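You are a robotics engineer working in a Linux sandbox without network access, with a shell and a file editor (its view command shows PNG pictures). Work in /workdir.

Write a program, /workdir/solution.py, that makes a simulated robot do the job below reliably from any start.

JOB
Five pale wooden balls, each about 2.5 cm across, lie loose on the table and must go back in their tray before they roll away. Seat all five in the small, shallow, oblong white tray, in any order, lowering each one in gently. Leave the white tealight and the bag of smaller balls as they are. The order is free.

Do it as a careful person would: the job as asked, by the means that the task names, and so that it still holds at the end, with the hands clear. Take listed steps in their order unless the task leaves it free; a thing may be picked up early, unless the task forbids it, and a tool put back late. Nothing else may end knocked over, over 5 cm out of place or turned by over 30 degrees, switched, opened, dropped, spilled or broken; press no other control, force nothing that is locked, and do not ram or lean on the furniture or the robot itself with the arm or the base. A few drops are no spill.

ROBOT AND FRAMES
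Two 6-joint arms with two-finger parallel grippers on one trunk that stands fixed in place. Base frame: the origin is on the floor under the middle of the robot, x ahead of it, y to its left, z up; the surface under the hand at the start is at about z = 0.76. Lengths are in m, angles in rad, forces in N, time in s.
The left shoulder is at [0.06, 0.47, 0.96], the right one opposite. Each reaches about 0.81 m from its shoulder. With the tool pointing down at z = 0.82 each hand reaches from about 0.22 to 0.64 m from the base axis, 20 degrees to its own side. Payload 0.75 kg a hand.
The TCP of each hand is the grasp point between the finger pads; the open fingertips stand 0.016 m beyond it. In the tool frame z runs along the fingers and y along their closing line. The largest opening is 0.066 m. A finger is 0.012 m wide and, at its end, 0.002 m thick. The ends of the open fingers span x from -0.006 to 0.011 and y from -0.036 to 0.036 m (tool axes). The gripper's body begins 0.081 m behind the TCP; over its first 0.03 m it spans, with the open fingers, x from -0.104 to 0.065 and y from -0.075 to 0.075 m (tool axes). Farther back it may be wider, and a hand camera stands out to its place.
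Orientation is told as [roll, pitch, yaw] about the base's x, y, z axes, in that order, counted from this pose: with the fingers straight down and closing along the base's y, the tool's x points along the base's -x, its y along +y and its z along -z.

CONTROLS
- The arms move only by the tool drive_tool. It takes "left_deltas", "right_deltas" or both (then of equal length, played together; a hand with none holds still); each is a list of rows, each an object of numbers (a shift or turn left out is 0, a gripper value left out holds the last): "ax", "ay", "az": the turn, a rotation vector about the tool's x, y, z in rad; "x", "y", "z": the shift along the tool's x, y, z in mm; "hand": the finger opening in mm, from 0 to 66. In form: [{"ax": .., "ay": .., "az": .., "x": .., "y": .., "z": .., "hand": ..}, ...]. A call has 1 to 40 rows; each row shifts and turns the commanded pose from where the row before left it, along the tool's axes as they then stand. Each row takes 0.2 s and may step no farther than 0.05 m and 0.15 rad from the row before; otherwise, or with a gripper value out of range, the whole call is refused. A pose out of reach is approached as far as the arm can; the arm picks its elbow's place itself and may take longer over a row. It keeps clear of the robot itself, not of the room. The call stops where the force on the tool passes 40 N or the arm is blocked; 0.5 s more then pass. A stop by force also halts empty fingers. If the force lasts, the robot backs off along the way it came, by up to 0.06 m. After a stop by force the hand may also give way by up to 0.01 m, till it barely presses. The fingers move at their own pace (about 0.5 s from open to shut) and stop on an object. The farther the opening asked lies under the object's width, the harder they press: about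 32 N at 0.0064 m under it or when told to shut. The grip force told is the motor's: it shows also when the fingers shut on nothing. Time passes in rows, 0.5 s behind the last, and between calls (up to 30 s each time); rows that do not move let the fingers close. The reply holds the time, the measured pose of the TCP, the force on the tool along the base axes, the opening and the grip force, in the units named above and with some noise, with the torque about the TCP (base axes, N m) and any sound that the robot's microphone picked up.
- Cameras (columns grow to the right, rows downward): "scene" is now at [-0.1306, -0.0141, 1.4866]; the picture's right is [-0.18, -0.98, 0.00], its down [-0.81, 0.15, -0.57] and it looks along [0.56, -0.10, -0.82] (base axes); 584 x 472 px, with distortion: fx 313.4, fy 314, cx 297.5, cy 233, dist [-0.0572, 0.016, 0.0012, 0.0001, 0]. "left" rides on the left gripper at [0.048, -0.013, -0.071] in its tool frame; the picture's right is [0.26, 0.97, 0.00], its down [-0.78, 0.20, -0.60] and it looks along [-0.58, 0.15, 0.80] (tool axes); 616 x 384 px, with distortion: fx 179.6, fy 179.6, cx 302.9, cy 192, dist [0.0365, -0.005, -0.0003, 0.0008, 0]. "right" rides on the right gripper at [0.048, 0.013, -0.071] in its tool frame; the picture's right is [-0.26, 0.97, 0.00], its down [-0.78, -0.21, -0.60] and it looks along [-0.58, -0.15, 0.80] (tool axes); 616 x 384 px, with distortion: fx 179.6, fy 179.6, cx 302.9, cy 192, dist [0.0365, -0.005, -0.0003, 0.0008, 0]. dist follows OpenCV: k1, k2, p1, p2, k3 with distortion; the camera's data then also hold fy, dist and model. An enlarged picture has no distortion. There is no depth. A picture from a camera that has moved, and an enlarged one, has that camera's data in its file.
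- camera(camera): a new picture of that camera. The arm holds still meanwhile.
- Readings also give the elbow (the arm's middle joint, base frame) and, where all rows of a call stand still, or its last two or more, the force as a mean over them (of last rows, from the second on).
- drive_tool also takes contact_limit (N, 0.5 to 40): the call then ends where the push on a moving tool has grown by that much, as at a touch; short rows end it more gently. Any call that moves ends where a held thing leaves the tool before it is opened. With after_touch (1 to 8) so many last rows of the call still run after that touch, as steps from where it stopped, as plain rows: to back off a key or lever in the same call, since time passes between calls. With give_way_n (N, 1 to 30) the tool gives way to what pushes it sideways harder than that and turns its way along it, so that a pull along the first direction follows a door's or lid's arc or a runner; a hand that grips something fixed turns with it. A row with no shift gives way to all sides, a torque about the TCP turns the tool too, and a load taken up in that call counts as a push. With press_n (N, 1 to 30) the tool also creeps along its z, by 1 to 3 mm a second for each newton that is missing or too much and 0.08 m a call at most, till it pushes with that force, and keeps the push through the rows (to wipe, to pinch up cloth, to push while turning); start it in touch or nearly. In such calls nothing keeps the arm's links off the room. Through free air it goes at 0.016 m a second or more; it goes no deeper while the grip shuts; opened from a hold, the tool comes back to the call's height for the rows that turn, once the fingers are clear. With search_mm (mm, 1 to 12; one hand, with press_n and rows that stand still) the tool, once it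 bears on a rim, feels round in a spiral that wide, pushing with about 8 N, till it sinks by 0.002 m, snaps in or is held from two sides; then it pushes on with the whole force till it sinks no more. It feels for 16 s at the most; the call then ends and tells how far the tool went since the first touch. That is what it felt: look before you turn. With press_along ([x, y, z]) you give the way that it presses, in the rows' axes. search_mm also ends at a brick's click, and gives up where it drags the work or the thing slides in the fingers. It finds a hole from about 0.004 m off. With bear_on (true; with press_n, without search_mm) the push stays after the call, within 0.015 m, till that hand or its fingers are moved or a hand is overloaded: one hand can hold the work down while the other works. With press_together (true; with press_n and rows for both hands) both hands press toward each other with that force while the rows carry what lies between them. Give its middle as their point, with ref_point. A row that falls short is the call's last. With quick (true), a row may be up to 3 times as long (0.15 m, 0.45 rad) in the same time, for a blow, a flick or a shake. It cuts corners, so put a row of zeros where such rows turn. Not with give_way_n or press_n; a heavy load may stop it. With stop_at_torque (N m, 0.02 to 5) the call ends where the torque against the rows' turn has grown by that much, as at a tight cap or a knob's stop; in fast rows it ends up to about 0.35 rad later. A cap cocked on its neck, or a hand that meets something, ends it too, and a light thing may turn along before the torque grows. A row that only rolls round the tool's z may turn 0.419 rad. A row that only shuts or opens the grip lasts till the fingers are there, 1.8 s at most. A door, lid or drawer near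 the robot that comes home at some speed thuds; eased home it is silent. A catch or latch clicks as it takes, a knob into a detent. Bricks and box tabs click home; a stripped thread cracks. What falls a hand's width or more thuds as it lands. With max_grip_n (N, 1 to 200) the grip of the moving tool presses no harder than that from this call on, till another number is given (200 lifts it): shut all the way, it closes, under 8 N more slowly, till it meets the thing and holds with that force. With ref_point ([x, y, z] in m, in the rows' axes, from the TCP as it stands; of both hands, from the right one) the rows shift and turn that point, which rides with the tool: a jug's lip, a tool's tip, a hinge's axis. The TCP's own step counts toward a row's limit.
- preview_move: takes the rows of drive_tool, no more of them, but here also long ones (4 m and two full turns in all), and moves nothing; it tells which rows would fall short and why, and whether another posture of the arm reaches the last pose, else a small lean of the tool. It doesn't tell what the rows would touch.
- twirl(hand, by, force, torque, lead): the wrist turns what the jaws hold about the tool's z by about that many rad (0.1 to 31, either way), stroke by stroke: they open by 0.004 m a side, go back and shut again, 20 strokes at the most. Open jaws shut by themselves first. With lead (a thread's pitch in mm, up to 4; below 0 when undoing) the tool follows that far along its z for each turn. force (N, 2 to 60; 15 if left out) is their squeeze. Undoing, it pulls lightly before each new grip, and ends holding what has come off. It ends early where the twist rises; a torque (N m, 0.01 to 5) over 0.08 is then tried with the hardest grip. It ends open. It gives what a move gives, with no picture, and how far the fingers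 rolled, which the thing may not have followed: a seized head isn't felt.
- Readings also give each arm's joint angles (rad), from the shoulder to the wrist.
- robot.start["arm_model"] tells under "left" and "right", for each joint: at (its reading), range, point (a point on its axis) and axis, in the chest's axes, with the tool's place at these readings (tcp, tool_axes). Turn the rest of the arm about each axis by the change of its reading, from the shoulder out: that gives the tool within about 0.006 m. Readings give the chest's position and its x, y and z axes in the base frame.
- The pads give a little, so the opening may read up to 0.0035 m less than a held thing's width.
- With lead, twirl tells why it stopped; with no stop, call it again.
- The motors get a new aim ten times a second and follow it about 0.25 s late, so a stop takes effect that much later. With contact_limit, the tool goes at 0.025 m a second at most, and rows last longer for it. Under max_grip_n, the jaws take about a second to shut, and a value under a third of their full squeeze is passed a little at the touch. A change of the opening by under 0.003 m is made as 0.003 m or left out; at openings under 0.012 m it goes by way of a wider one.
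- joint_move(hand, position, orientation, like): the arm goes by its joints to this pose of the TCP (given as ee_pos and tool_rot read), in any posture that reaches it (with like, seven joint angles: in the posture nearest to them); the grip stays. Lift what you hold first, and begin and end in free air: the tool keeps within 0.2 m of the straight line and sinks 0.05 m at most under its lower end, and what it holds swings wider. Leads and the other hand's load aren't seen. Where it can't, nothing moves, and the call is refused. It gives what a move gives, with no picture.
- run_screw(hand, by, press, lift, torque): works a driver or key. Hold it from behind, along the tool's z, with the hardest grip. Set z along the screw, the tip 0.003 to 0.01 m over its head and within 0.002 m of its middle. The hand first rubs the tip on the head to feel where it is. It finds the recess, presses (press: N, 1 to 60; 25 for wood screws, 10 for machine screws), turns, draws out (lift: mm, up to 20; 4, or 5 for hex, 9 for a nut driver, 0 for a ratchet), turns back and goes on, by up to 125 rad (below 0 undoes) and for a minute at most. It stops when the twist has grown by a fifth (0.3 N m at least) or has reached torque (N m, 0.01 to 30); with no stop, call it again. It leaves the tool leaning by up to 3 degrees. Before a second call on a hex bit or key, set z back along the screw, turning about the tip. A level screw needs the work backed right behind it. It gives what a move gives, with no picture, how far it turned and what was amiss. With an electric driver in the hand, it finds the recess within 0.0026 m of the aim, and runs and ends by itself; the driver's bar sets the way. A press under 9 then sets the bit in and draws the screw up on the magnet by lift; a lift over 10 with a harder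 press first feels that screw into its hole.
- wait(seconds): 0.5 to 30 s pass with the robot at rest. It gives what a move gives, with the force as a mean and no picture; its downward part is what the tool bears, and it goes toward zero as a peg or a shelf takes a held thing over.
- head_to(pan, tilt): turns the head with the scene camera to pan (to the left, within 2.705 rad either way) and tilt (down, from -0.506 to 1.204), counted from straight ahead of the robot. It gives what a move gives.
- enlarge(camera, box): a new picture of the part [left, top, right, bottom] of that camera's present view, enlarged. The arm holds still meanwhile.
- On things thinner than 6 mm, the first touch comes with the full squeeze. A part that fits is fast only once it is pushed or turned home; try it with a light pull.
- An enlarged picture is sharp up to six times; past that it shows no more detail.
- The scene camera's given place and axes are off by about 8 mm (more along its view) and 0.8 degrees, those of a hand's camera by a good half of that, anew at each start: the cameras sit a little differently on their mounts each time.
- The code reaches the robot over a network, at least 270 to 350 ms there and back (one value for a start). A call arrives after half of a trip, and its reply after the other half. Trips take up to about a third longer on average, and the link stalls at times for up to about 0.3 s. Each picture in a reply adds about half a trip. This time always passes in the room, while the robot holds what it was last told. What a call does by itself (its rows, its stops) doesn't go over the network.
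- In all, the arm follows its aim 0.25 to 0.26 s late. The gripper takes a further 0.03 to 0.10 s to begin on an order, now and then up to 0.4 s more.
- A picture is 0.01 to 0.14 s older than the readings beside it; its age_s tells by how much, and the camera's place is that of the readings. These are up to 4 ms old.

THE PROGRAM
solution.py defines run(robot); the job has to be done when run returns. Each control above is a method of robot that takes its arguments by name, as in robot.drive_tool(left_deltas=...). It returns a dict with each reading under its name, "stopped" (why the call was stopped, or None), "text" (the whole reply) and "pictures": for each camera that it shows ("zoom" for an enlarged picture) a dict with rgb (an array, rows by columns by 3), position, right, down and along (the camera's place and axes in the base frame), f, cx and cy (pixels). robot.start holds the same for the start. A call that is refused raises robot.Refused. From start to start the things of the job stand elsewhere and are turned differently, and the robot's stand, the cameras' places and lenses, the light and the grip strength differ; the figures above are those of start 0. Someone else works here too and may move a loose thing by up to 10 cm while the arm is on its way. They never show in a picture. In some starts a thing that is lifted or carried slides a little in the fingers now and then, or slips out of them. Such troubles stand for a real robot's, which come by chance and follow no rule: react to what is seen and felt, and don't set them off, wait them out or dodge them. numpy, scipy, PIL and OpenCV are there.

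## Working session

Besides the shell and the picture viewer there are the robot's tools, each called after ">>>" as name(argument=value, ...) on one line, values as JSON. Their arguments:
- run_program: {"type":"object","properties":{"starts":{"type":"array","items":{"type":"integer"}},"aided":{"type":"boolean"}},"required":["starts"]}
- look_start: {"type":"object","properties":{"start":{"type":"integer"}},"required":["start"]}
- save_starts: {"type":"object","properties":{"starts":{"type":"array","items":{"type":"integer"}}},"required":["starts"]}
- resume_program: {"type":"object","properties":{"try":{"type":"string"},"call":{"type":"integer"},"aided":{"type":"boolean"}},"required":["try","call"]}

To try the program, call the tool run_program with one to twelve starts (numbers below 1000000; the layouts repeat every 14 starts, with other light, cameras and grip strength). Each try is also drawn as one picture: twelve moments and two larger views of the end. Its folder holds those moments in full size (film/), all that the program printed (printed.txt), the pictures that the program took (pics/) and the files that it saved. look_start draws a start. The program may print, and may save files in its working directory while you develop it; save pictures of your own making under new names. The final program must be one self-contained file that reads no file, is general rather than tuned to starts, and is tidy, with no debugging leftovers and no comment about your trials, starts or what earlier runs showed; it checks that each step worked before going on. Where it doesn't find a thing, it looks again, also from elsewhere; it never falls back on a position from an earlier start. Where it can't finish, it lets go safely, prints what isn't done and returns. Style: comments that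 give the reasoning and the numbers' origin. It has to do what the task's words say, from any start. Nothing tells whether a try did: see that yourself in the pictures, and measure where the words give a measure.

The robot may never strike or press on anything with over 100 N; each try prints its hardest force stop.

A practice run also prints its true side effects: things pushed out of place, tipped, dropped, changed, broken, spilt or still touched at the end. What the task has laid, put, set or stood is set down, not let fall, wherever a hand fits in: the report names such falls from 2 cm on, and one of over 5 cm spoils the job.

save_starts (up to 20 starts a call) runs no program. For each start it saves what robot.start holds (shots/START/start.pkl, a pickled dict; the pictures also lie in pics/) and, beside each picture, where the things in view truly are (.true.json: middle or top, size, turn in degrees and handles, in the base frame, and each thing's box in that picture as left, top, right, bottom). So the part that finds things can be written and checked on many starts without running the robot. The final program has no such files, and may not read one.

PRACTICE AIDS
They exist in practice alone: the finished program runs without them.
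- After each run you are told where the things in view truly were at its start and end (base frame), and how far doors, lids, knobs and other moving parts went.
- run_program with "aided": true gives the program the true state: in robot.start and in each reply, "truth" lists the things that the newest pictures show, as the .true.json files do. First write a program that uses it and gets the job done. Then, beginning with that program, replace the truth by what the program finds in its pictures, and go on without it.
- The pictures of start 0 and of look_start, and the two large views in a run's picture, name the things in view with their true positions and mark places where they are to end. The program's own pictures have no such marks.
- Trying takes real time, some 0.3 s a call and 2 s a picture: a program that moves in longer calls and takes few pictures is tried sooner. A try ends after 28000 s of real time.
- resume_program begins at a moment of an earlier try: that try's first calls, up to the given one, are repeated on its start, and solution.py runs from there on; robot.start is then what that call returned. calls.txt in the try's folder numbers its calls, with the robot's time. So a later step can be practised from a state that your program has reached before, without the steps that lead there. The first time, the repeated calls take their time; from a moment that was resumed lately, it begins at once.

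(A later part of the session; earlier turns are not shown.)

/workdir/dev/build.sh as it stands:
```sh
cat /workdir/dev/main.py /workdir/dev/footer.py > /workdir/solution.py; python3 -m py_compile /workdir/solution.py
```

```bash
cd /workdir; sed -n 400,800p dev/main.py
```

```text
    return tray, clear.reshape(2, 2).any(axis=0)


def balls_by_tray(view, tray):
    """Where balls lie in the tray or close beside it, at the height of its floor."""
    middle = tray.centre + (BALL_Z + TRAY_FLOOR - RIM_Z) * UP
    places = [view.at_height(ball.centre, middle[2]) for ball in find_balls(view, middle, 0.09, slack=0.15)]
    return [place for place in places if tray.outside_by(place) < 2 * BALL_R]


def locate_camera(view, opening):
    """A hand camera's true place from a view of its fingertips, all in tool axes. None if unclear.

    The camera's axes are good to half a degree, but its place can be over a centimetre off.
    Two corners a known opening apart give four equations for the three coordinates.
    """
    corners = np.array([[PAD_X + TIP_HALF_WIDTH, side * opening / 2, TIP_Z] for side in (-1, 1)])
    # 0 on a finger, whether black or shiny, and 1 on the table, whether in sun or shade.
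    light = np.clip((view.light - np.percentile(view.light, 80) + 0.9) / 0.5, 0, 1)
    radius = int(0.05 * view.f[0])  # half the width of a finger's end
    offsets = np.stack(np.meshgrid(*[np.arange(-radius, radius + 1.0)] * 2), axis=-1)
    reach = np.linalg.norm(offsets, axis=-1)
    disc = (reach > 2) & (reach <= radius)
    found = []
    for side, corner in zip((-1, 1), corners):
        # Look for a dark wedge between the finger's outer edge and its end, with light all
        # round it: the darkest of six sectors counts, or any straight edge would do.
        edges = [unit(view.project(corner + 0.001 * np.array(way)) - view.project(corner))
                 for way in ([FINGER_FLARE, side * FINGER_SLOPE, -1], [-1, 0, 0])]
        inward = unit(edges[0] + edges[1])
        half = np.arccos(inward @ edges[0])
        angle = np.arctan2(offsets @ [-inward[1], inward[0]], offsets @ inward)
        inside = disc & (np.abs(angle) < half - 0.15)
        sector = np.digitize(angle % (2 * np.pi), np.linspace(half + 0.2, 2 * np.pi - half - 0.2, 7))
        means = [cv2.filter2D(light, -1, mask / mask.sum())[radius:-radius, radius:-radius]
                 for mask in [inside] + [disc & (sector == k) for k in range(1, 7)]]
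        score = (np.min(means[1:], axis=0) + np.mean(means[1:], axis=0)) / 2 - means[0]
        row, col = np.unravel_index(score.argmax(), score.shape)
        if score[row, col] < 0.5:
            return None
        patch = np.exp(view.light[row:row + 2 * radius + 1, col:col + 2 * radius + 1])
        dark = patch < (np.median(patch[inside]) + np.percentile(patch[disc & ~inside], 30)) / 2
        labels, _ = ndimage.label(dark)
        finger = offsets[labels == np.bincount(labels[inside & dark], minlength=1).argmax()]
        # The corner is the wedge's farthest point up and toward the other finger.
        out = finger @ unit(np.array([-side * 0.8, -1.0]))
        found.append(finger[out > out.max() - 0.8].mean(axis=0) + [col + radius, row + radius])
    fit = least_squares(lambda shift: (view.project(corners - shift) - found).ravel(), np.zeros(3))
    if np.abs(fit.fun).max() > 0.008 * view.f[0] or np.linalg.norm(fit.x) > 0.035:
        return None
    return view.position + fit.x


# ---------------------------------------------------------------- one arm

def finger_bodies(opening):
    """Corners in tool axes of each finger's wedge and of the boss at its root, with 1 mm to spare."""
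    for side in (-1, 1):
        for begins, wider, inner in ((-0.001, 0.001, -0.001), (0.055, 0.005, 0.01)):
            yield np.array([[PAD_X + x * (TIP_HALF_WIDTH + FINGER_FLARE * back + wider),
                             side * (opening / 2 + out), TIP_Z - back]
                            for back in np.linspace(begins, 0.08, 9) for x in (-1, 1)
                            for out in (inner, TIP_THICKNESS + FINGER_SLOPE * back + 0.001)])


def row(shift, turn=(0, 0, 0)):
    """A row for drive_tool from a shift and a turn in tool axes."""
    return dict(zip(("x", "y", "z", "ax", "ay", "az"), map(float, (*shift * 1000, *turn))))


class Arm:
    """Moves one hand in true poses, and looks through its camera.

    The hand truly stands turned by some degrees against its reading, about the wrist and
    much the same at neighbouring places. That turn is `twist`; it is measured at each pick.
    """

    def __init__(self, robot, side):
        self.robot, self.side = robot, side
        self.reply = robot.start
        self.model = robot.start["arm_model"][side]
        self.shoulder = np.add(robot.start["chest position"], self.model["point"][1])
        self.outward = np.sign(self.shoulder[1])
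        self.twist = np.eye(3)
        self.ways = np.zeros(len(JOINT_LAG))  # which way each joint last turned
        self.held = None  # centre of the ball in the fingers, in tool axes
        self.table_rise = 0.0  # how much higher than TABLE_Z this hand last saw the table
        picture = robot.start["pictures"][side]
        position, axes = self.reading()
        self.lens = View(picture, axes.T @ (picture["position"] - position), axes.T @ camera_axes(picture))
        self.calibrated = False

    def reading(self):
        return (np.array(self.reply[self.side + "_ee_pos"]),
                Rotation.from_euler("xyz", self.reply[self.side + "_tool_rot"]).as_matrix() @ DOWNWARD)

    def opening(self):
        return self.reply[self.side + "_gripper_width"]

    @staticmethod
    def swing(twist, read_axes):
        """How far a twist about the wrist carries the TCP, beyond what it does to an upright hand."""
        return (twist - np.eye(3)) @ (read_axes[:, 2] + UP) * WRIST_TO_TCP

    def pose(self):
        position, axes = self.reading()
        return position + self.swing(self.twist, axes), self.twist @ axes

    def as_read(self, position, axes):
        read_axes = self.twist.T @ axes
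        return position - self.swing(self.twist, read_axes), read_axes

    def strain(self, positions, axes):
        """Cost of standing there: 0 with the elbow well bent, infinite with it or the wrist straight."""
        positions, axes = self.as_read(positions, axes)
        to_wrist = positions - WRIST_TO_TCP * axes[:, 2] - self.shoulder
        span = np.linalg.norm(to_wrist, axis=-1, keepdims=True)
        line = to_wrist / span
        elbow = to_wrist / 2 + unit(UP - line * line[..., 2:]) * np.sqrt(np.maximum(LINK ** 2 - span ** 2 / 4, 0))
        bent_wrist = unit(to_wrist - elbow) @ axes[:, 2] < np.cos(0.3)
        stretch = np.maximum(span[..., 0] - WRIST_EASY, 0) / (WRIST_REACH - WRIST_EASY)
        return np.where((stretch < 1) & (span[..., 0] > 0.15) & bent_wrist, 2 * stretch ** 2, np.inf)

    def jacobian(self, angles):
        """How the TCP shifts and turns (rows) with each joint (columns), by arm_model."""
        turn, shift, axes, points = np.eye(3), np.zeros(3), [], []
        for axis, point, change in zip(self.model["axis"], self.model["point"], angles - self.model["at"]):
            axes.append(turn @ axis)
            points.append(turn @ point + shift)
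            turn = turn @ turn_about(np.multiply(axis, change))
            shift = points[-1] - turn @ point
        return np.hstack([np.cross(axes, turn @ self.model["tcp"] + shift - points), axes]).T

    def command_for(self, position, axes, jacobian):
        """The pose to command so that friction leaves the hand at this one, as read."""
        lags = JOINT_LAG * self.ways
        if self.ways[1] < 0:
            lags[1] = -LIFTING_LAG_PER_M * np.linalg.norm(jacobian[:3, 0])
        lag = jacobian @ lags
        return position + lag[:3], turn_about(lag[3:]) @ axes

    def drive(self, rows, **options):
        self.reply = self.robot.drive_tool(**{self.side + "_deltas": rows}, **options)
        return self.reply["stopped"]

    def move(self, position, axes, step=TRAVEL_STEP):
        """Go straight to a pose. Returns why the hand did not get there, or None.

        A joint that turns back stands still till its command has crossed the whole lag,
        which would swing the hand aside by up to 1 cm and drop it by up to 3. So wherever
        a joint turns back, an extra row takes up its lag first.
        """
        goal, goal_axes = self.as_read(position, axes)
        here, here_axes = self.reading()
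        way = np.append(goal - here, turn_vector(goal_axes @ here_axes.T))
        # Slow moves turn slowly too; 0.12 rad a row stays under drive_tool's limit.
        count = int(max(np.linalg.norm(way[:3]) / step, np.linalg.norm(way[3:]) / min(0.12, 6 * step))) + 1
        angles = np.array(self.reply[self.side + "_joint angles"])
        jacobian = self.jacobian(angles)
        commands = [self.command_for(here, here_axes, jacobian)]
        for _ in range(count):
            rates = np.linalg.lstsq(jacobian, way, rcond=0.01)[0]
            turning_back = (np.abs(rates) > 0.002) & (np.sign(rates) != self.ways)  # less is a reading's step
            if turning_back.any():
                self.ways[turning_back] = np.sign(rates[turning_back])
                commands.append(self.command_for(here, here_axes, jacobian))
            angles = angles + rates / count
            jacobian = self.jacobian(angles)
            here, here_axes = here + way[:3] / count, turn_about(way[3:] / count) @ here_axes
            commands.append(self.command_for(here, here_axes, jacobian))
        rows = [row((end - start) @ start_axes, turn_vector(start_axes.T @ end_axes))
                for (start, start_axes), (end, end_axes) in zip(commands, commands[1:])]
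        for first in range(0, len(rows), 40):
            stopped = self.drive(rows[first:first + 40])
            if stopped:
                self.ways[:] = 0  # a stop puts the command where the hand is
                return stopped
        return "it fell short" if np.linalg.norm(self.reading()[0] - goal) > 0.03 else None

    def go(self, position, axes, step=TRAVEL_STEP):
        """A move that has to arrive, with whatever the hand held."""
        stopped = self.move(position, axes, step)
        if self.held is not None:
            self.check_grip(stopped)
        if stopped:
            raise Miss(f"the {self.side} hand did not arrive: {stopped}")

    def check_grip(self, stopped):
        """Make sure after a move that the ball is still held."""
        if stopped:
            self.drive([{"hand": 0}])  # a slip ends the move before the fingers have shut
        if self.opening() < 1.4 * BALL_R:
            self.held = None
            raise Miss("the ball slipped out of the fingers")

    def open_to(self, opening):
        self.held = None
        self.drive([{"hand": opening * 1000}])

    def rise(self, z, step):
        position, axes = self.pose()
        if position[2] < z:
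            self.move(position + (z - position[2]) * UP, axes, step)

    def park(self):
        """Up and out to the side, from where the arm hides nothing of the table's middle."""
        self.rise(TABLE_Z + 0.11, 2 * SINK_STEP)
        for _ in range(2):
            if not self.move(self.shoulder + [0.24, 0.02 * self.outward, 0.04], self.twist @ DOWNWARD):
                break

    def view(self, point, half_width):
        """An enlarged view round a point, all in tool axes."""
        picture = self.robot.enlarge(camera=self.side, box=self.lens.box_round(point, half_width))["pictures"]["zoom"]
        return View(picture, self.lens.position, self.lens.axes)

    def look(self, point, half_width):
        """The same in the base frame, with what the fingers and a held ball cover counted as unseen."""
        position, axes = self.pose()
        view = self.view((point - position) @ axes, half_width)
        for body in finger_bodies(self.opening()):
            view.hide(body)
        if self.held is not None:
            view.hide(view.rings(self.held, [1.3], 24)[:, 0])  # widely, since it may have slid
        view.position, view.axes = position + axes @ view.position, axes @ view.axes
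        return view

    def calibrate(self):
        """Place the camera by the fingertips, seen against the table's bare front, till two views agree."""
        places = []
        for y, opening in zip((0.33, 0.3, 0.27, 0.24, 0.21, 0.18), (0.066, 0.044, 0.055) * 2):
            self.go(np.array([0.29, y * self.outward, TABLE_Z + 0.12]), DOWNWARD)
            self.open_to(opening)
            place = locate_camera(self.view(np.array([PAD_X, 0, TIP_Z]), 0.07), self.opening())
            if place is None:
                continue
            for other in places:
                if np.linalg.norm(place - other) < 0.0015:
                    self.lens.position, self.calibrated = (place + other) / 2, True
                    return
            places.append(place)
        raise Miss(f"the {self.side} camera does not show the fingertips clearly")

    def learn_twist(self, sightings):
        """Update the twist so that views of one resting ball from several poses agree.

        Each sighting is (position as read, axes as read, ball in tool axes).
        """
        before = turn_vector(self.twist)

        def misfit(change):
            twist = turn_about(before + change)
            places = np.array([position + self.swing(twist, axes) + twist @ axes @ ball
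                               for position, axes, ball in sightings])
            # A sighting is good to about 0.7 mm; the twist may have changed by some degrees.
            return np.append((places - places.mean(axis=0)) / 0.0007, change / 0.07)

        self.twist = turn_about(before + least_squares(misfit, np.zeros(3), loss="soft_l1").x)


# ---------------------------------------------------------------- planning

def finger_points(opening, depth):
    """Corners of both fingers' ends from a ball's centre that lies `depth` behind the tips."""
    return np.array([[x * (TIP_HALF_WIDTH + FINGER_FLARE * back), side * (opening / 2 + out), depth - back]
                     for back in np.arange(0, 0.033, 0.008) for x in (-1, 0, 1) for side in (-1, 1)
                     for out in (0, TIP_THICKNESS + FINGER_SLOPE * back)])


def grip_depth(axes):
    """How far the tips may pass a lying ball's centre and stay 2.5 mm off the table: 6 to 9 mm."""
    lowest_corner = -(finger_points(PICK_OPENING, 0) @ axes.T)[:, 2].min()
    return np.clip((BALL_R - 0.0025 - lowest_corner) / -axes[2, 2], 0.006, 0.009)


def grasp_point(ball, axes):
    """Where the TCP stands when the pads hold a lying ball in their middle."""
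    return ball - axes @ [PAD_X, 0, TIP_Z - grip_depth(axes)]


def clearances(centres, axes, opening, tray, spheres):
    """Least gaps to the tray's walls and to the spheres when the hand comes down round a ball."""
    points = centres[:, None] + finger_points(opening, grip_depth(axes)) @ axes.T
    to_wall = np.full(len(centres), np.inf)
    if tray is not None:
        own_side = np.sign(tray.outside_by(centres))[:, None]
        beside = own_side * (tray.outside_by(points) + TRAY_WALL / 2) - TRAY_WALL / 2
        above = points[..., 2] - tray.centre[2]
        to_wall = np.where(above > 0, np.maximum(beside, above), beside).min(axis=1)
    to_sphere = np.full(len(centres), np.inf)
    for centre, radius in spheres:
        apart = points - centre
        apart[..., 2] = np.maximum(apart[..., 2], 0)  # lower points have come down past its middle
        to_sphere = np.minimum(to_sphere, np.linalg.norm(apart, axis=-1).min(axis=1) - radius)
    return to_wall, to_sphere


def hand_poses(arm, point, most_lean=30):
    """Tool axes worth trying at a point, each with a cost.

    Leaning the fingers away from the shoulder adds reach, and 10 degrees of it lift the
    hand's far side over the bowls at the table's back; right in front of them it takes 30.
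    More than that would bring the camera down to the tray's rim. A lean across the closing
    line would put one fingertip lower than the other.
    """
    away = unit((point - arm.shoulder) * [1, 1, 0])
    best_lean = np.interp(point[0], [0.5, 0.55], [10, 30])
    for lean in range(-10, most_lean + 1, 5):
        for spin in range(-90, 91, 15):
            axes = (turn_about(np.radians(lean) * np.cross(away, UP))
                    @ turn_about((np.arctan2(away[1], away[0]) + np.radians(spin)) * UP) @ DOWNWARD)
            roll = np.degrees(np.arcsin(axes[2, 1]))
            yield axes, ((lean - best_lean) / 8) ** 2 + (roll / 7) ** 2 + (spin / 60) ** 2


def shortfall(gap, wanted):
    """Cost of a gap under the wanted one: the square of the mm that are missing."""
    return (1000 * np.maximum(wanted - gap, 0)) ** 2


def plan_pick(arm, ball, table):
    """(cost, tool axes) for grasping a ball; the cost is infinite out of reach."""
    best = (np.inf, None)
    for axes, cost in hand_poses(arm, ball, most_lean=40):
        if cost < best[0]:
            cost += arm.strain(ball + np.outer([0, 0.085], UP), axes).max()
        if cost < best[0]:
            gaps = clearances(ball[None], axes, PICK_OPENING, table.tray, table.obstacles(but=ball))
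            cost += 0.3 * shortfall(min(gaps)[0], 0.008)
        if cost < best[0]:
            best = (cost, axes)
    return best


def plan_seat(arm, table, near=None, ends_first=True):
    """(cost, tool axes, ball centre) for the best free place in the tray, with axes near the given ones.

    Filling the ends first leaves the middle in one piece for the last balls, while the
    middle forgives more if the tray has been misjudged.
    """
    best, tray = (np.inf, None, None), table.tray
    if tray is None:
        return best
    spots = tray.to_base(grid_of(np.linspace(-0.056, 0.056, 29), np.linspace(-0.018, 0.018, 7),
                                 BALL_Z + TRAY_FLOOR - RIM_Z).reshape(-1, 3))
    own_wall = -tray.outside_by(spots) - TRAY_WALL - BALL_R
    own_gap = np.min([flat_distance(spots, ball) - 2 * BALL_R for ball in table.seated] or [own_wall + 1], axis=0)
    along = np.abs(tray.to_local(spots)[:, 0])
    order = 200 * (along.max() - along if ends_first else along)
    for axes, cost in hand_poses(arm, tray.centre):
        if near is not None:
            cost += 10 * np.linalg.norm(turn_vector(axes.T @ near))
        if cost >= best[0] or np.isinf(arm.strain(lookout(tray, axes), axes)):
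            continue
        to_wall, to_ball = clearances(spots, axes, RELEASE_OPENING, tray, [(ball, BALL_R) for ball in table.seated])
        # A ball that is brushed only rolls aside, so the walls get the wider berth.
        costs = (cost + order + arm.strain(spots + CARRY_GAP * UP, axes)
                 + shortfall(np.minimum(to_wall, own_wall), 0.006) + 0.4 * shortfall(np.minimum(to_ball, own_gap), 0.004))
        if costs.min() < best[0]:
            best = (costs.min(), axes, spots[costs.argmin()])
    return best


def lookout(tray, axes):
    """Where to hold a ball over the tray so that its near corner lies in the 6 cm that the camera sees."""
    back = unit(axes[:, 0] * [1, 1, 0])
    extent = np.abs(tray.to_local(tray.centre + back)[:2]) @ TRAY_HALF
    return tray.centre + max(extent - 0.04, 0) * back + (BALL_Z + CARRY_GAP - RIM_Z) * UP


def plan_rest(arm, taker, table):
    """(tool axes, ball centre) for a free place on the table that both arms reach, or Nones."""
    # From 8 cm inside the table's near edge to where the things at its back begin.
    spots = grid_of(np.arange(0.30, 0.46, 0.02), np.arange(-0.3, 0.31, 0.02), BALL_Z).reshape(-1, 3)
    room = np.min([flat_distance(spots, centre) - radius for centre, radius in table.obstacles()]
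                  + [table.tray.outside_by(spots) if table.tray else np.ones(len(spots))], axis=0)
    span = np.maximum(flat_distance(spots, arm.shoulder), flat_distance(spots, taker.shoulder))
    # Up to 0.58 m from the shoulder a hand needs no more than its usual lean.
    costs = 0.02 * shortfall(room, 0.06) + 0.005 * shortfall(-span, -0.58) + 0.002 * shortfall(spots[:, 0], 0.36)
    for spot in spots[np.argsort(costs)[:10]]:
        axes = plan_pick(arm, spot, table)[1]
        if axes is not None:
            return axes, spot
    return None, None


# ---------------------------------------------------------------- the job

class Job:
    def __init__(self, robot):
        self.robot = robot
        self.arms = [Arm(robot, side) for side in ("left", "right")]
        self.head = None  # the scene camera's whole view
        self.landmarks = []  # (arm, place by the head camera, how far from there the arm saw it)
        self.failures = []  # (arm, place) of each attempt that went wrong

    # -- surveying

    def look_by_head(self, point, half_width):
        return View(self.robot.enlarge(camera="scene", box=self.head.box_round(point, half_width))["pictures"]["zoom"])
```

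```bash
cd /workdir; sed -n 800,1200p dev/main.py; cat dev/footer.py
```

```text
    def look_by_hand(self, point, half_width):
        """The same from the nearer hand, which sees behind things and into the tray."""
        arm = min(self.arms, key=lambda one: flat_distance(point, one.shoulder))
        shift = self.offset(arm, point)
        axes = plan_pick(arm, point + shift, Table())[1]
        if axes is None:
            return self.look_by_head(point, half_width)
        # What lies 15 cm ahead of the TCP is in the middle of the view above the fingers.
        arm.move(point + shift - 0.15 * axes[:, 2], axes)
        view = arm.look(point + shift, half_width)
        view.position = view.position - shift
        arm.park()
        return view

    def survey(self, look, tiles):
        """Look over the table in overlapping pictures, given as (x, y, half width)."""
        table, trays, tealights, sightings = Table(), [], [], []
        for x, y, half_width in tiles:
            middle = np.array([x, y, BALL_Z])
            view = look(middle, half_width)
            trays.append(search_tray(view, np.array([x, y, RIM_Z]), 0.18, np.radians(range(0, 180, 3))))
            tealights.append(find_tealight(view, middle, 0.22))
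            sightings += [(ball.arc, view.at_height(ball.centre, BALL_Z))
                          for ball in find_balls(view, middle, 0.27, slack=0.12) if ball.whole()]
        # A rim scores 0.3 to 0.6, veins and shadows up to 0.16.
        score, tray = max(trays, key=lambda found: found[0])
        if score > 0.2:
            view = look(tray.centre, 0.13)
            # The head camera's errors make things seem up to 3 % nearer or farther.
            tray = fit_tray(view, tray, 0.015, (0.97, 0.985, 1, 1.015, 1.03))[0]
            table.tray = Tray(view.at_height(tray.centre, RIM_Z), tray.yaw)
            places = balls_by_tray(view, table.tray)
            table.seated = [place for place in places if table.tray.outside_by(place) < 0]
            sightings += [(0, place - TRAY_FLOOR * UP) for place in places]
        for _, place in sorted(sightings, key=lambda found: -found[0]):
            outside = table.tray is None or table.tray.outside_by(place) > 0
            if outside and all(flat_distance(place, other) > 1.5 * BALL_R for other in table.loose):
                table.loose.append(place)
        score, tealight = max(tealights, key=lambda found: found[0])
        if score > 0.5:
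            table.tealight = tealight
        return table

    def offset(self, arm, place):
        """How far from the head camera's place this arm will find a thing, by the nearest landmark."""
        known = [(flat_distance(place, at) + (0 if by is arm else 0.15), shift) for by, at, shift in self.landmarks]
        return min(reversed(known), key=lambda mark: mark[0])[1] if known else np.zeros(3)

    def seen_by(self, arm, table, place):
        """The survey as this arm will find it round a place."""
        return table.shifted(self.offset(arm, place) + arm.table_rise * UP)

    # -- picking

    def sight_ball(self, arm, expected, reach, surveyed=()):
        """The ball that is expected at a place, by the hand's camera.

        A survey can be off by more than the gap between two balls. So if its balls are
        given, it is first shifted as a whole till it fits what the hand sees.
        """
        seen = find_balls(arm.look(expected, 1.6 * (reach + BALL_R)), expected, reach, slack=0.2)

        def misfit(shift):
            # A ball that is left over weighs as much as 6 cm of shift, a half hidden one less.
            left_over = [min(flat_distance(surveyed + shift, ball.centre).min() / BALL_R, 1) for ball in seen]
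            return np.linalg.norm(shift) + 0.06 * np.dot(left_over, [ball.arc for ball in seen])

        expected = expected + min((ball.centre - place for ball in seen for place in surveyed), key=misfit, default=0)
        for ball in seen:
            if flat_distance(ball.centre, expected) < BALL_R:
                return ball.centre
        raise Miss("the ball is no longer where it was")

    def approach(self, arm, place, table):
        """Come down to 3.5 cm over a ball, and learn the twist on the way. Returns where the ball is."""
        expected = ball = place + self.offset(arm, place)
        table = table.shifted(ball - place)
        axes = plan_pick(arm, ball, table)[1]
        if axes is None:
            raise Miss("the ball is out of reach")
        # The first view is taken from 3 cm to the side, so that the views show the twist
        # about all three axes; after a failure it is the other side. Unmeasured, the twist
        # and the head camera's error can add up to 5 cm.
        aside = 0.03 * unit(np.cross(ball - arm.shoulder, UP)) * arm.outward * (-1) ** len(self.failures)
        sightings = []
        for away, reach in ((0.085 * UP + aside, 0.055), (0.07 * UP, 0.018), (0.035 * UP, 0.012)):
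            arm.go(grasp_point(ball, axes) + away, axes, SINK_STEP if sightings else TRAVEL_STEP)
            ball = self.sight_ball(arm, ball, reach, () if sightings else table.loose + table.seated)
            position, true_axes = arm.pose()
            sightings.append((*arm.reading(), (ball - position) @ true_axes))
        arm.learn_twist(sightings)
        position, true_axes = arm.pose()
        ball = position + true_axes @ sightings[-1][2]
        # The head camera is off by up to 3 cm, but by much the same at neighbouring places.
        if flat_distance(ball, expected) > (0.02 if self.landmarks else 0.04):
            raise Miss("the ball has been moved")
        return ball

    def pick(self, arm, place, table):
        """Grasp the ball that the survey shows at a place."""
        if not arm.calibrated:
            arm.calibrate()
        arm.open_to(PICK_OPENING)
        ball = self.approach(arm, place, table)
        axes = plan_pick(arm, ball, table.shifted(ball - place))[1]
        if axes is None:
            raise Miss("the ball is out of reach")
        for _ in range(3):
            if arm.pose()[0][2] < ball[2] + 0.02 or np.linalg.norm(turn_vector(arm.pose()[1].T @ axes)) > 0.04:
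                arm.go(grasp_point(ball, axes) + 0.045 * UP, axes, 2 * SINK_STEP)
            # At 26 mm the tips are still above the ball; at 12 mm they stand on both sides of it.
            for height, step in ((0.026, SINK_STEP), (0.012, SINK_STEP), (0, GENTLE_STEP)):
                arm.go(grasp_point(ball, axes) + height * UP, axes, step)
                ball = self.sight_ball(arm, ball, 0.012)
            position, true_axes = arm.pose()
            # The pads are 13 mm wide there. Along y the closing fingers centre the ball.
            if (np.abs((grasp_point(ball, axes) - position) @ true_axes) < [0.0025, 0.003, 0.002]).all():
                break
        else:
            raise Miss("the fingers could not be centred on the ball")
        # The arm's errors explain up to 8 mm; a ball that seems higher lies on something.
        arm.table_rise = min(ball[2] - BALL_Z, 0.008)
        self.landmarks.append((arm, place, (ball - place) * [1, 1, 0]))
        arm.drive([{"hand": 0}], max_grip_n=GRIP_N)
        if not 1.6 * BALL_R < arm.opening() < 2.2 * BALL_R:  # the pads give by up to 3.5 mm
            arm.open_to(PICK_OPENING)
            raise Miss("the fingers did not close on the ball")
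        arm.held = (ball - position) @ true_axes * [1, 0, 1]

    # -- setting down

    def carry(self, arm, over, axes):
        """Bring the held ball over a point, low and slowly, so that it has little way to fall."""
        z = BALL_Z + arm.table_rise + CARRY_GAP
        position, now = arm.pose()
        low = z - (position + now @ arm.held)[2]
        if low > 0.006:
            arm.go(position + low * UP, now, SINK_STEP)
        arm.go(np.array([over[0], over[1], z]) - axes @ arm.held, axes, CARRY_STEP)

    def check_held(self, arm):
        """See where the ball sits in the fingers now: it may have slid."""
        ball = fit_ball(arm.view(arm.held, 0.03), arm.held)
        if ball is not None and ball.arc > 0.3 and np.linalg.norm(ball.centre - arm.held) < 0.012:
            arm.held = ball.centre * [1, 0, 1]

    def lower(self, arm, centre, axes, opening):
        """Lower the held ball till it rests with its centre there, let go and rise."""
        self.check_held(arm)
        # If a fingertip is lower than the ball's underside, it is the tip that lands.
        tips = finger_points(opening, TIP_Z - arm.held[2]) @ axes.T
        landing = centre + max(-tips[:, 2].min() - BALL_R, 0) * UP - axes @ arm.held
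        arm.go(landing + 0.027 * UP, axes, SINK_STEP)  # lined up just above the rim
        # The force reading is mostly friction, so a touch is told by the hand staying behind.
        # The soft joints make a newton or a few of each mm, so short steps keep it light.
        for height, behind in ((0.017, 0.006), (0.008, 0.006), (-0.002, 0.002), (-0.005, 0.002), (-0.008, 0.002)):
            stopped = arm.move(landing + height * UP, axes, GENTLE_STEP)
            arm.check_grip(stopped)
            above = arm.pose()[0][2] - landing[2]
            if stopped:
                break
            if above - height > behind:
                arm.drive([row((above - height) * UP @ arm.reading()[1])])  # take the push back
                break
        if above > 0.01:
            raise Miss("something is in the way under the ball")
        position = arm.pose()[0]
        arm.open_to(opening)
        for height in (0.01, 0.04):
            arm.move(position + height * UP, axes, SINK_STEP)

    def sight_tray(self, arm, expected, reach):
        """The tray by the hand's camera, the balls seen in it, and whether an end and a long side were clear."""
        position, axes = arm.pose()
        ball = position + axes @ arm.held
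        view = arm.look(ball + axes @ [0.03, 0, 0.02], 0.11)
        tray, clear = fit_tray(view, expected, reach)
        # Lengthwise and across, only what was clearly seen corrects the expected place.
        doubtful = (tray.to_local(ball) - expected.to_local(ball)) * np.append(~clear, 0)
        tray = Tray(tray.to_base(doubtful), tray.yaw)
        seated = [place for place in balls_by_tray(view, tray) if tray.outside_by(place) < 0]
        return tray, seated, clear

    def seat(self, arm, table, retry):
        """Set the held ball into the tray.

        A retry follows a fresh survey and aims at the tray's middle, so it can do with less
        of the rim in view.
        """
        around = table.tray and self.seen_by(arm, table, table.tray.centre)
        axes = around and plan_seat(arm, around, ends_first=not retry)[1]
        if axes is None:
            raise Miss("the tray is out of sight or reach")
        self.carry(arm, lookout(around.tray, axes), axes)
        tray, near, clear = self.sight_tray(arm, around.tray, 0.05)
        if not (clear.any() if retry else clear.all()):
            raise Miss("the tray is not clearly seen where it was")
        if flat_distance(tray.centre, around.tray.centre) < 0.015:
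            self.landmarks.append((arm, table.tray.centre, (tray.centre - table.tray.centre) * [1, 1, 0]))
        # The fingers hide the tray's far part; there the survey tells where the balls are.
        surveyed = [tray.to_base(table.tray.to_local(ball)) for ball in table.seated]
        seated = near + [ball for ball in surveyed if all(flat_distance(ball, other) > BALL_R for other in near)]
        _, axes, spot = plan_seat(arm, Table(tray, seated=seated), axes, ends_first=not retry)
        if axes is None:
            raise Miss("the tray is out of reach")
        self.carry(arm, spot, axes)
        again, _, clear = self.sight_tray(arm, tray, 0.007)
        if not clear.any():
            raise Miss("the tray is not clearly seen where it was")
        spot = again.to_base(tray.to_local(spot))
        spot[2] = BALL_Z + arm.table_rise + TRAY_FLOOR
        self.lower(arm, spot, axes, RELEASE_OPENING)

    def rest(self, arm, taker, table):
        """Set the held ball down on a free part of the table."""
        axes, spot = plan_rest(arm, taker, table)
        if axes is None:
            raise Miss("there is no free place for the ball")
        spot = spot + self.offset(arm, spot) + arm.table_rise * UP
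        self.carry(arm, spot, axes)
        self.lower(arm, spot, axes, PICK_OPENING)

    def deliver(self, arm, taker, table):
        """Bring the held ball into the tray or to a taker, and failing that onto the table."""
        for attempt in range(4):
            try:
                if attempt:
                    # Carry it out of the head camera's way, but stay over the table, and look again.
                    aside = np.array([0.34, np.clip(arm.pose()[0][1] + 0.25 * arm.outward, -0.5, 0.36), BALL_Z])
                    self.carry(arm, aside, min(hand_poses(arm, aside), key=lambda pose: pose[1])[0])
                    table = self.survey(self.look_by_head, FRONT_TILES)
                if taker is None and attempt < 2:
                    return self.seat(arm, table, retry=attempt > 0)
                return self.rest(arm, taker or arm, table)
            except Miss as miss:
                if arm.held is None:
                    raise
                print(f"Looking again: {miss}.")
        raise Miss("the ball could not be set down")

    def let_go(self, arm):
        """The last resort for a held ball: sink till something bears it, and open."""
        position, axes = arm.pose()
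        arm.drive([row(-GENTLE_STEP * UP @ axes)] * int((position[2] - BALL_Z + 0.03) / GENTLE_STEP), contact_limit=12)
        arm.ways[:] = 0
        arm.open_to(RELEASE_OPENING)

    # -- the whole

    def choose(self, table):
        """The easiest next move as (arm, ball, the arm to pass it to or None), or None."""
        if table.tray is None:
            return None
        seat_cost = {arm: plan_seat(arm, self.seen_by(arm, table, table.tray.centre))[0] for arm in self.arms}
        options = []
        for arm, other in (self.arms, self.arms[::-1]):
            for index, ball in enumerate(table.loose):
                failed = sum(by is arm and flat_distance(ball, at) < 0.02 for by, at in self.failures)
                if failed >= 3:
                    continue
                around = self.seen_by(arm, table, ball)
                cost = plan_pick(arm, around.loose[index], around)[0] + 15 * failed
                options.append((cost + seat_cost[arm], arm, ball, None))
                # Passing a ball on means grasping it twice, so it has to be clearly easier.
                if seat_cost[other] < seat_cost[arm]:
                    options.append((cost + seat_cost[other] + 12, arm, ball, other))
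        best = min(options, key=lambda option: option[0], default=(np.inf,))
        return best[1:] if np.isfinite(best[0]) else None

    def next_move(self):
        """Survey ever more thoroughly till the job is seen to be done or there is a move to make."""
        for look, tiles in ((self.look_by_head, FRONT_TILES), (self.look_by_head, FINE_TILES),
                            (self.look_by_hand, FINE_TILES)):
            table = self.survey(look, tiles)
            move = self.choose(table)
            if move or len(table.seated) >= BALL_COUNT:
                break
        return table, move

    def run(self):
        for arm in self.arms:
            arm.park()
        self.robot.head_to(pan=0.0, tilt=0.95)  # the table's front lies across the picture's middle
        self.head = View(self.robot.camera(camera="scene")["pictures"]["scene"])
        for moves_left in range(4 * BALL_COUNT, -1, -1):
            table, move = self.next_move()
            if move is None or not moves_left:
                break
            arm, ball, taker = move
            try:
                self.pick(arm, ball, table)
                table.loose = [other for other in table.loose if other is not ball]
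                self.deliver(arm, taker, table)
            except (Miss, self.robot.Refused) as miss:
                print(f"Trying again: {miss}.")
                self.failures.append((arm, ball))
                self.landmarks.clear()  # one of them may be what misled the hand
                if arm.held is not None:
                    self.let_go(arm)
            arm.park()
        if len(table.seated) >= BALL_COUNT:
            print("All five balls lie in the tray.")
        elif table.tray is None:
            print("Not done: the tray was not found.")
        else:
            print(f"Not done: of the five balls, {len(table.seated)} are seen in the tray "
                  f"and {len(table.loose)} outside it.")


def run(robot):
    Job(robot).run()


# ======================= development logging =======================
import pickle as _pk, sys as _sys, traceback as _tb
_VIEWS = []; _TRUTH = {}; _LINES = []
np.set_printoptions(precision=4, suppress=True, linewidth=200)
def _say(*a):
    _LINES.append(' '.join(str(x) for x in a))
_print = print
def print(*a):
    _say('PRINT', *a)
class _Spy:
    def __init__(s, r): s._r = r; s.start = r.start; s.Refused = r.Refused; s.n = 0; s.note(r.start)
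    def note(s, x):
        _TRUTH['raw'] = x.get('truth')
        if x.get('truth'):
            _TRUTH['balls'] = [t['centre'] for t in x['truth'] if t['name'] == 'large wooden ball']
            for t in x['truth']:
                if t['name'] in ('ball tray', 'tealight'): _TRUTH[t['name']] = (t['centre'], t['yaw'])
    def __getattr__(s, name):
        def f(**k):
            x = getattr(s._r, name)(**k); s.n += 1; _TRUTH['n'] = s.n; s.note(x)
            if s.n > 1100: raise RuntimeError('too many calls')
            if name == 'drive_tool':
                h = 'left' if 'left_deltas' in k else 'right'
                who = [fr.name for fr in _tb.extract_stack()[:-1] if fr.name not in ('drive', 'move', 'go', 'g')][-1]
                extra = [l for l in x['text'].split('\n') if 'sound' in l or 'heard' in l]
                _say('   ', s.n, x['clock'], who, h, len(k[h + '_deltas']), x[h + '_ee_pos'], 'F%.0f' % np.linalg.norm(x[h + '_wrist_force']), x[h + '_gripper_width'], x[h + '_grip_force'], ('STOP ' + x['stopped']) if x['stopped'] else '', *extra)
                pass
            return x
        return f
_vinit = View.__init__
def _vi(self, picture, position=None, axes=None):
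    _vinit(self, picture, position, axes)
    names = [fr.name for fr in _tb.extract_stack()[:-1] if fr.name != 'g']
    p = {k: v for k, v in picture.items() if k != 'rgb'}
    self.rec = dict(pic=p, png=cv2.imencode('.png', np.asarray(picture['rgb']))[1], position=self.position, axes=self.axes, stack=names[-3:], truth=dict(_TRUTH), calls=[])
    _VIEWS.append(self.rec)
View.__init__ = _vi
def _plain(x):
    if isinstance(x, Tray): return dict(centre=x.centre, yaw=x.yaw)
    if isinstance(x, Sighting): return dict(centre=x.centre, arc=x.arc, seen=x.seen)
    if isinstance(x, (list, tuple)): return [_plain(y) for y in x]
    return x
def _recv(f):
    def g(view, *a, **k):
        r = f(view, *a, **k); view.rec['calls'].append((f.__name__, _plain(a), k, _plain(r))); return r
    return g
find_balls, search_tray, refine_tray, locate_camera, find_tealight = map(_recv, (find_balls, search_tray, refine_tray, locate_camera, find_tealight))
_look = Arm.look
def g(self, *a):
    v = _look(self, *a); v.rec.update(position=v.position, axes=v.axes, hidden=np.packbits(np.isnan(v.light)), tool=self.pose(), held=self.held, opening=self.opening(), side=self.side); return v
Arm.look = g
def _wrap(cls, name, show):
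    f = getattr(cls, name)
    def g(self, *a, **k):
        r = f(self, *a, **k); _say(name, '[v%d]' % (len(_VIEWS) - 1), show(self, a, r)); return r
    setattr(cls, name, g)
_mm = lambda v: (np.asarray(v) * 1000).round(1).tolist()
def _err(p):
    B = _TRUTH.get('balls')
    return _mm(min((p - b for b in np.array(B)), key=np.linalg.norm)) if B else ''
_wrap(Job, 'survey', lambda s, a, t: f"tray {t.tray and (_mm(t.tray.centre[:2]), round(float(np.degrees(t.tray.yaw)), 1))} loose {[_mm(b[:2]) for b in t.loose]} seated {[_mm(t.tray.to_local(b)[:2]) for b in t.seated]} tea {t.tealight}")
_wrap(Job, 'choose', lambda s, a, r: r and (r[0].side, _mm(r[1]), r[2] and r[2].side))
_wrap(Job, 'sight_ball', lambda s, a, r: None if r is None else f"{_mm(r)} vs expected {_mm(r - a[1])} tool {_mm((r - a[0].pose()[0]) @ a[0].pose()[1])} err {_err(r)} arcs {[(round(float(b['arc']), 2), round(float(b['seen']), 2)) for b in _VIEWS[-1]['calls'][-1][3]]}")
_wrap(Arm, 'learn_twist', lambda s, a, r: np.degrees(turn_vector(s.twist)).round(1))
_wrap(Arm, 'calibrate', lambda s, a, r: (s.side, s.calibrated, _mm(s.lens.position)))
_wrap(Job, 'check_held', lambda s, a, r: a[0].held is not None and _mm(a[0].held))
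def _tr(s, a, r):
    c = [c for c in _VIEWS[-1]['calls'] if c[0] == 'refine_tray'][-1][3]
    T = _TRUTH.get('ball tray'); t = c[0]
    e = f"err {_mm(t['centre'] - T[0] - [0, 0, .012])} {(np.degrees(t['yaw']) - T[1] + 90) % 180 - 90:.1f}" if T else ''
    return f"{r[2]} vs expected {_mm(t['centre'] - a[1].centre)} {np.degrees(t['yaw'] - a[1].yaw):.1f} {e} ev {[(len(x), round(float(np.mean(x)), 2) if len(x) else 0) for x in c[1]]} balls {r and [_mm(r[0].to_local(b)[:2]) for b in r[1]]}"
_wrap(Job, 'sight_tray', _tr)
_mv = Arm.move
def g(self, position, axes, *a):
    r = _mv(self, position, axes, *a); p, ax = self.pose()
    _LINES[-1] += f" | off {_mm(p - position)} {np.degrees(np.linalg.norm(turn_vector(ax.T @ axes))):.1f}"
    return r
Arm.move = g
_wrap(Job, 'lower', lambda s, a, r: f"at {_mm(a[1])} lean {np.degrees(np.arccos(-a[2][2, 2])):.0f} roll {np.degrees(np.arcsin(a[2][2, 1])):.0f}")
_run = run
def run(robot):
    try:
        _run(_Spy(robot))
    except Exception:
        _say('PRINT', _tb.format_exc())
    _pk.dump(_VIEWS, open('views.pkl', 'wb')); open('log.txt', 'w').write('\n'.join(_LINES) + '\n')
    for l in _LINES:
        if l.startswith('PRINT'): _print(l[6:])
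```

```bash
cd /workdir; ls runs/015_start7010 runs/015_start7010/film; cat runs/015_start7010/printed.txt; ls runs/015_start7010/pics | wc -l; head -c 2500 runs/015_start7010/calls.txt; echo; wc runs/015_start7010/calls.txt
```

```text
runs/015_start7010:
calls.txt
film
film.png
pics
printed.txt
solution.py

runs/015_start7010/film:
00_0s.png
01_41s.png
02_79s.png
03_126s.png
04_177s.png
05_278s.png
06_384s.png
07_559s.png
08_657s.png
09_813s.png
10_952s.png
11_1148s.png
Trying again: the fingers could not be centred on the ball.
Trying again: the fingers could not be centred on the ball.
Not done: of the five balls, 4 are seen in the tray and 1 outside it.
560
1 2.7 s drive_tool
2 5.9 s drive_tool
3 7.2 s head_to
4 7.5 s camera
5 8.0 s enlarge
6 10.9 s enlarge
7 13.8 s enlarge
8 16.4 s enlarge
9 19.3 s enlarge
10 22.2 s drive_tool
11 23.3 s drive_tool
12 23.7 s enlarge
13 25.2 s drive_tool
14 26.4 s drive_tool
15 26.7 s enlarge
16 28.0 s drive_tool
17 30.0 s drive_tool
18 30.4 s enlarge
19 32.6 s drive_tool
20 32.9 s enlarge
21 35.1 s drive_tool
22 35.4 s enlarge
23 37.4 s drive_tool
24 39.0 s drive_tool
25 39.4 s enlarge
26 40.7 s drive_tool
27 41.0 s enlarge
28 42.9 s drive_tool
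29 43.2 s enlarge
30 45.0 s drive_tool
31 47.0 s drive_tool
32 50.9 s drive_tool
33 51.2 s enlarge
34 54.2 s drive_tool
35 54.6 s enlarge
36 55.2 s enlarge
37 56.7 s drive_tool
38 58.6 s drive_tool
39 60.2 s drive_tool
40 62.2 s drive_tool
41 63.3 s drive_tool
42 64.8 s drive_tool
43 66.3 s drive_tool
44 68.1 s drive_tool
45 70.0 s drive_tool
46 73.7 s drive_tool
47 74.0 s enlarge
48 76.5 s enlarge
49 79.2 s enlarge
50 81.7 s enlarge
51 84.2 s enlarge
52 86.1 s drive_tool
53 89.2 s drive_tool
54 89.6 s enlarge
55 91.6 s drive_tool
56 91.9 s enlarge
57 93.9 s drive_tool
58 94.3 s enlarge
59 95.9 s drive_tool
60 96.2 s enlarge
61 97.9 s drive_tool
62 98.2 s enlarge
63 100.4 s drive_tool
64 100.7 s enlarge
65 102.6 s drive_tool
66 104.2 s drive_tool
67 104.5 s enlarge
68 106.1 s drive_tool
69 106.4 s enlarge
70 108.2 s drive_tool
71 108.5 s enlarge
72 110.5 s drive_tool
73 112.6 s drive_tool
74 115.7 s drive_tool
75 116.0 s enlarge
76 117.8 s drive_tool
77 118.2 s enlarge
78 118.7 s enlarge
79 120.2 s drive_tool
80 122.0 s drive_tool
81 123.7 s drive_tool
82 125.5 s drive_tool
83 126.6 s drive_tool
84 127.8 s drive_tool
85 129.3 s drive_tool
86 131.1 s drive_tool
87 132.8 s drive_tool
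88 136.1 s drive_tool
89 136.4 s enlarge
90 138.9 s enlarge
91 141.5 s enlarge
92 144.1 s enlarge
93 146.8 s enlarge
94 149.1 s drive_tool
95 153.8 s drive_tool
96 154.1 s enlarge
97 156.2 s drive_tool
98 156.6 s enlarge
99 158.6 s drive_tool
100 158.9 s enlarge
101 160.5 s drive_tool
102 160.8 s enlarge
103 162.7 s drive_tool
104 163.0 s enlarge
105 165.1 s drive_tool
106 165.4 s enlarge
107 167.2 s drive_tool
108 168.6 s drive_tool
109 168.9 s enlarge
110 170.5 s drive_tool
111 170.8 s enlarge
112 173.2 s drive_tool
113 173.5 s enlarge
114 175.6 s drive_tool
115 177.2 s drive_tool
116 177.6 s enlarge
117 179.2 s drive_tool
118 179.6 s enlarge
119 181.3 s drive_tool
120 181.7 s enlarge
121 184.1 s drive_tool
122 188.9 s drive_tool
123 189.2 s enlarge
124 19
  716  2864 15549 runs/015_start7010/calls.txt
```

View /workdir/runs/015_start7010/film.png

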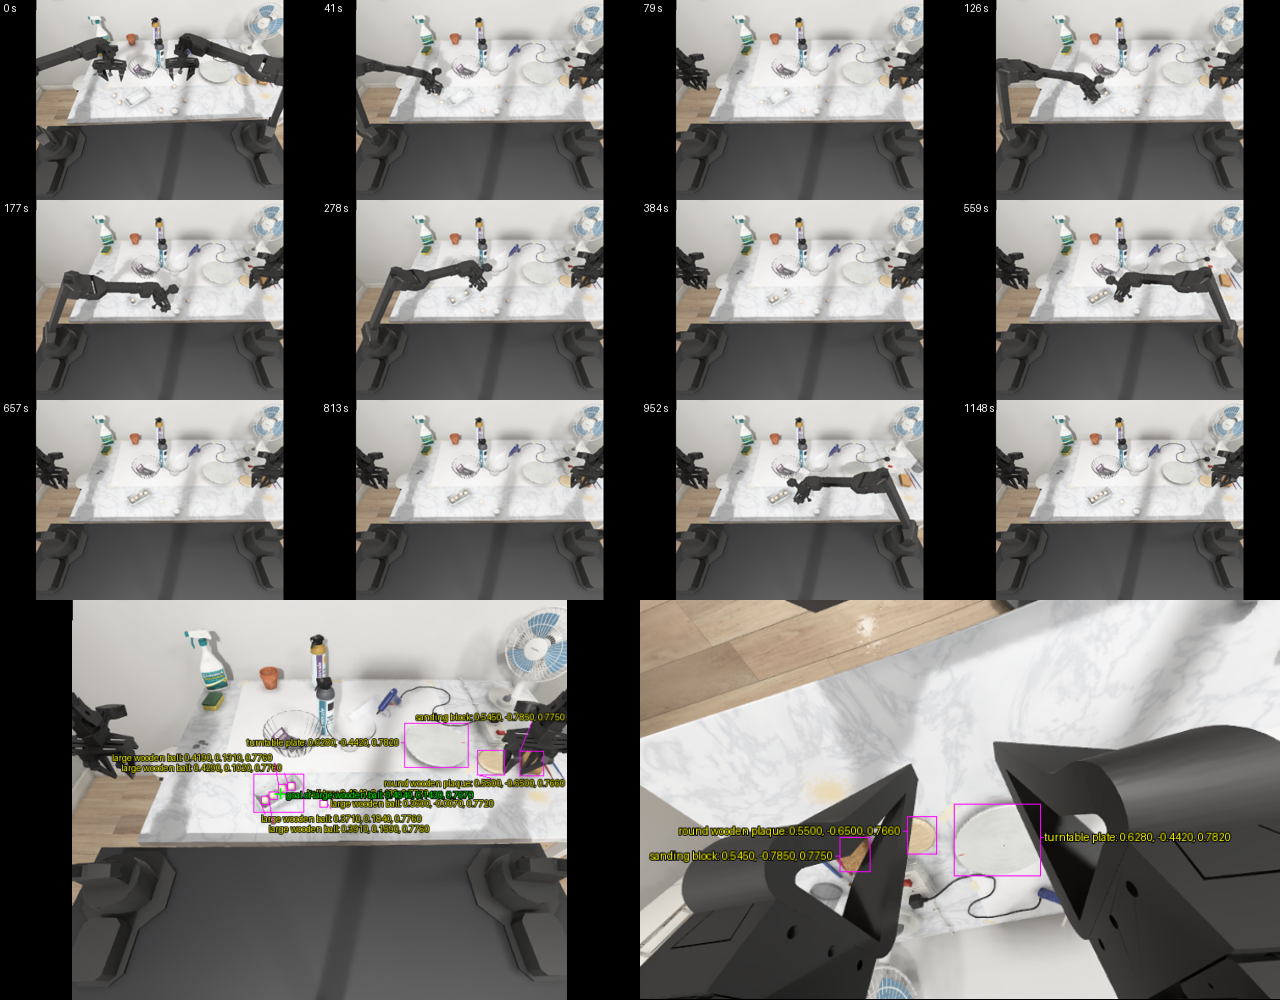

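```bash
cd /workdir; sh dev/build.sh; cat dev/lg.sh; ls shots | head -80 | tr '\n' ' '
```

```text
grep -E "${2:-sight_tray|^lower|choose|PRINT|learn_twist|^survey|calibrate \[|STOP|sound|heard}" /workdir/runs/$1/log.txt | cut -c1-${3:-260}
0 1 10 11 12 13 14 15 16 17 18 19 2 20 21 22 23 24 25 26 27 28 29 3 30 31 32 33 34 35 36 37 38 39 4 40 41 42 43 44 45 46 47 48 49 5 50 51 52 53 54 55 56 57 58 59 6 7 8 9 
```

>>> run_program(starts=[7010,1001], aided=true)

```text
start 7010: the program ran to its end; ended at 433 s after 267 calls; force stops 0; side effects: none; picture: runs/016_start7010/film.png
truly, at the start (base frame, m): large wooden ball middle [0.362, 0.252, 0.772], turned 140.0 degrees; ball tray middle [0.399, 0.138, 0.772], turned -53.0 degrees; large wooden ball middle [0.423, 0.297, 0.772], turned -159.0 degrees; large wooden ball middle [0.488, -0.114, 0.772], turned -177.0 degrees; large wooden ball middle [0.366, -0.173, 0.772], turned 112.0 degrees; large wooden ball middle [0.295, -0.013, 0.772], turned 144.0 degrees; tealight middle [0.285, -0.098, 0.768], turned -90.0 degrees; flared bowl middle [0.64, -0.11, 0.807], turned -90.0 degrees; ribbed bowl middle [0.638, 0.102, 0.804], turned -90.0 degrees; bag of wooden balls middle [0.646, 0.122, 0.776], its own corners [[0.58, 0.08, 0.774], [0.643, 0.045, 0.77], [0.707, 0.153, 0.802], [0.643, 0.189, 0.805]], 86% lying open; black can trigger middle [0.721, 0.013, 0.96], turned to -0.0 degrees (shut 0.0, open 17.0); black spray paint can middle [0.726, -0.018, 0.874], turned -81.0 degrees
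truly, at the end (base frame, m): large wooden ball middle [0.37, 0.176, 0.776], turned 132.0 degrees; ball tray middle [0.4, 0.138, 0.772], turned -53.0 degrees; large wooden ball middle [0.437, 0.12, 0.776], turned -177.0 degrees; large wooden ball middle [0.385, 0.156, 0.776], turned -138.0 degrees; large wooden ball middle [0.387, 0.125, 0.776], turned 45.0 degrees; large wooden ball middle [0.41, 0.161, 0.776], turned -134.0 degrees; round wooden plaque middle [0.55, -0.65, 0.766], turned -70.0 degrees; turntable plate middle [0.628, -0.442, 0.782], turned to 0.0 degrees (shut 0.0, open 360.0); sanding block middle [0.545, -0.785, 0.775], turned -15.0 degrees
truly, parts that move: black can trigger turns from 0 (shut) to 17 (open) degrees: -0 at the start, -0 to -0 on the way, -0 at the end; turntable plate turns from 0 (shut) to 360 (open) degrees: 0 at the start, 0 to 0 on the way, 0 at the end; wire stand turns from 0 (shut) to 60 (open) degrees: -0 at the start, -0 to -0 on the way, -0 at the end; glue gun trigger turns from 0 (shut) to 18 (open) degrees: -0 at the start, -0 to -0 on the way, -0 at the end
All five balls lie in the tray.

start 1001: the program ran to its end; ended at 403 s after 231 calls; force stops 0; side effects: none; picture: runs/016_start1001/film.png
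truly, at the start (base frame, m): large wooden ball middle [0.471, -0.053, 0.772], turned 105.0 degrees; ball tray middle [0.409, -0.139, 0.772], turned 14.0 degrees; large wooden ball middle [0.452, 0.164, 0.772], turned -38.0 degrees; large wooden ball middle [0.492, -0.307, 0.772], turned 54.0 degrees; large wooden ball middle [0.352, -0.405, 0.772], turned -42.0 degrees; large wooden ball middle [0.327, 0.037, 0.772], turned 47.0 degrees; tealight middle [0.349, -0.24, 0.768], turned -90.0 degrees; ribbed bowl middle [0.638, 0.102, 0.804], turned -90.0 degrees; flared bowl middle [0.64, -0.11, 0.807], turned -90.0 degrees; turntable plate middle [0.628, -0.442, 0.782], turned to 0.0 degrees (shut 0.0, open 360.0); bag of wooden balls middle [0.646, 0.122, 0.776], its own corners [[0.58, 0.08, 0.774], [0.643, 0.045, 0.77], [0.707, 0.153, 0.802], [0.643, 0.189, 0.805]], 86% lying open; black can trigger middle [0.721, 0.013, 0.96], turned to -0.0 degrees (shut 0.0, open 17.0); black spray paint can middle [0.726, -0.018, 0.874], turned -81.0 degrees; round wooden plaque middle [0.55, -0.65, 0.766], turned -70.0 degrees
truly, at the end (base frame, m): large wooden ball middle [0.439, -0.136, 0.776], turned 102.0 degrees; ball tray middle [0.412, -0.145, 0.772], turned 15.0 degrees; large wooden ball middle [0.38, -0.171, 0.776], turned -12.0 degrees; large wooden ball middle [0.463, -0.129, 0.776], turned 62.0 degrees; large wooden ball middle [0.389, -0.141, 0.776], turned 3.0 degrees; large wooden ball middle [0.36, -0.152, 0.776], turned 12.0 degrees; tealight middle [0.349, -0.24, 0.768], turned -90.0 degrees; round wooden plaque middle [0.55, -0.65, 0.766], turned -70.0 degrees; turntable plate middle [0.628, -0.442, 0.782], turned to 0.0 degrees (shut 0.0, open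 360.0); sanding block middle [0.545, -0.785, 0.775], turned -15.0 degrees
truly, parts that move: turntable plate turns from 0 (shut) to 360 (open) degrees: 0 at the start, 0 to 0 on the way, 0 at the end; black can trigger turns from 0 (shut) to 17 (open) degrees: -0 at the start, -0 to -0 on the way, -0 at the end; wire stand turns from 0 (shut) to 60 (open) degrees: -0 at the start, -0 to -0 on the way, -0 at the end; glue gun trigger turns from 0 (shut) to 18 (open) degrees: -0 at the start, -0 to -0 on the way, -0 at the end; loaded glue stick slides from 0 (shut) to 100 (open) mm: 30 at the start, 30 to 30 on the way, 30 at the end; outlet switch turns from -14 (shut) to 14 (open) degrees: 14 at the start, 14 to 14 on the way, 14 at the end
All five balls lie in the tray.
```

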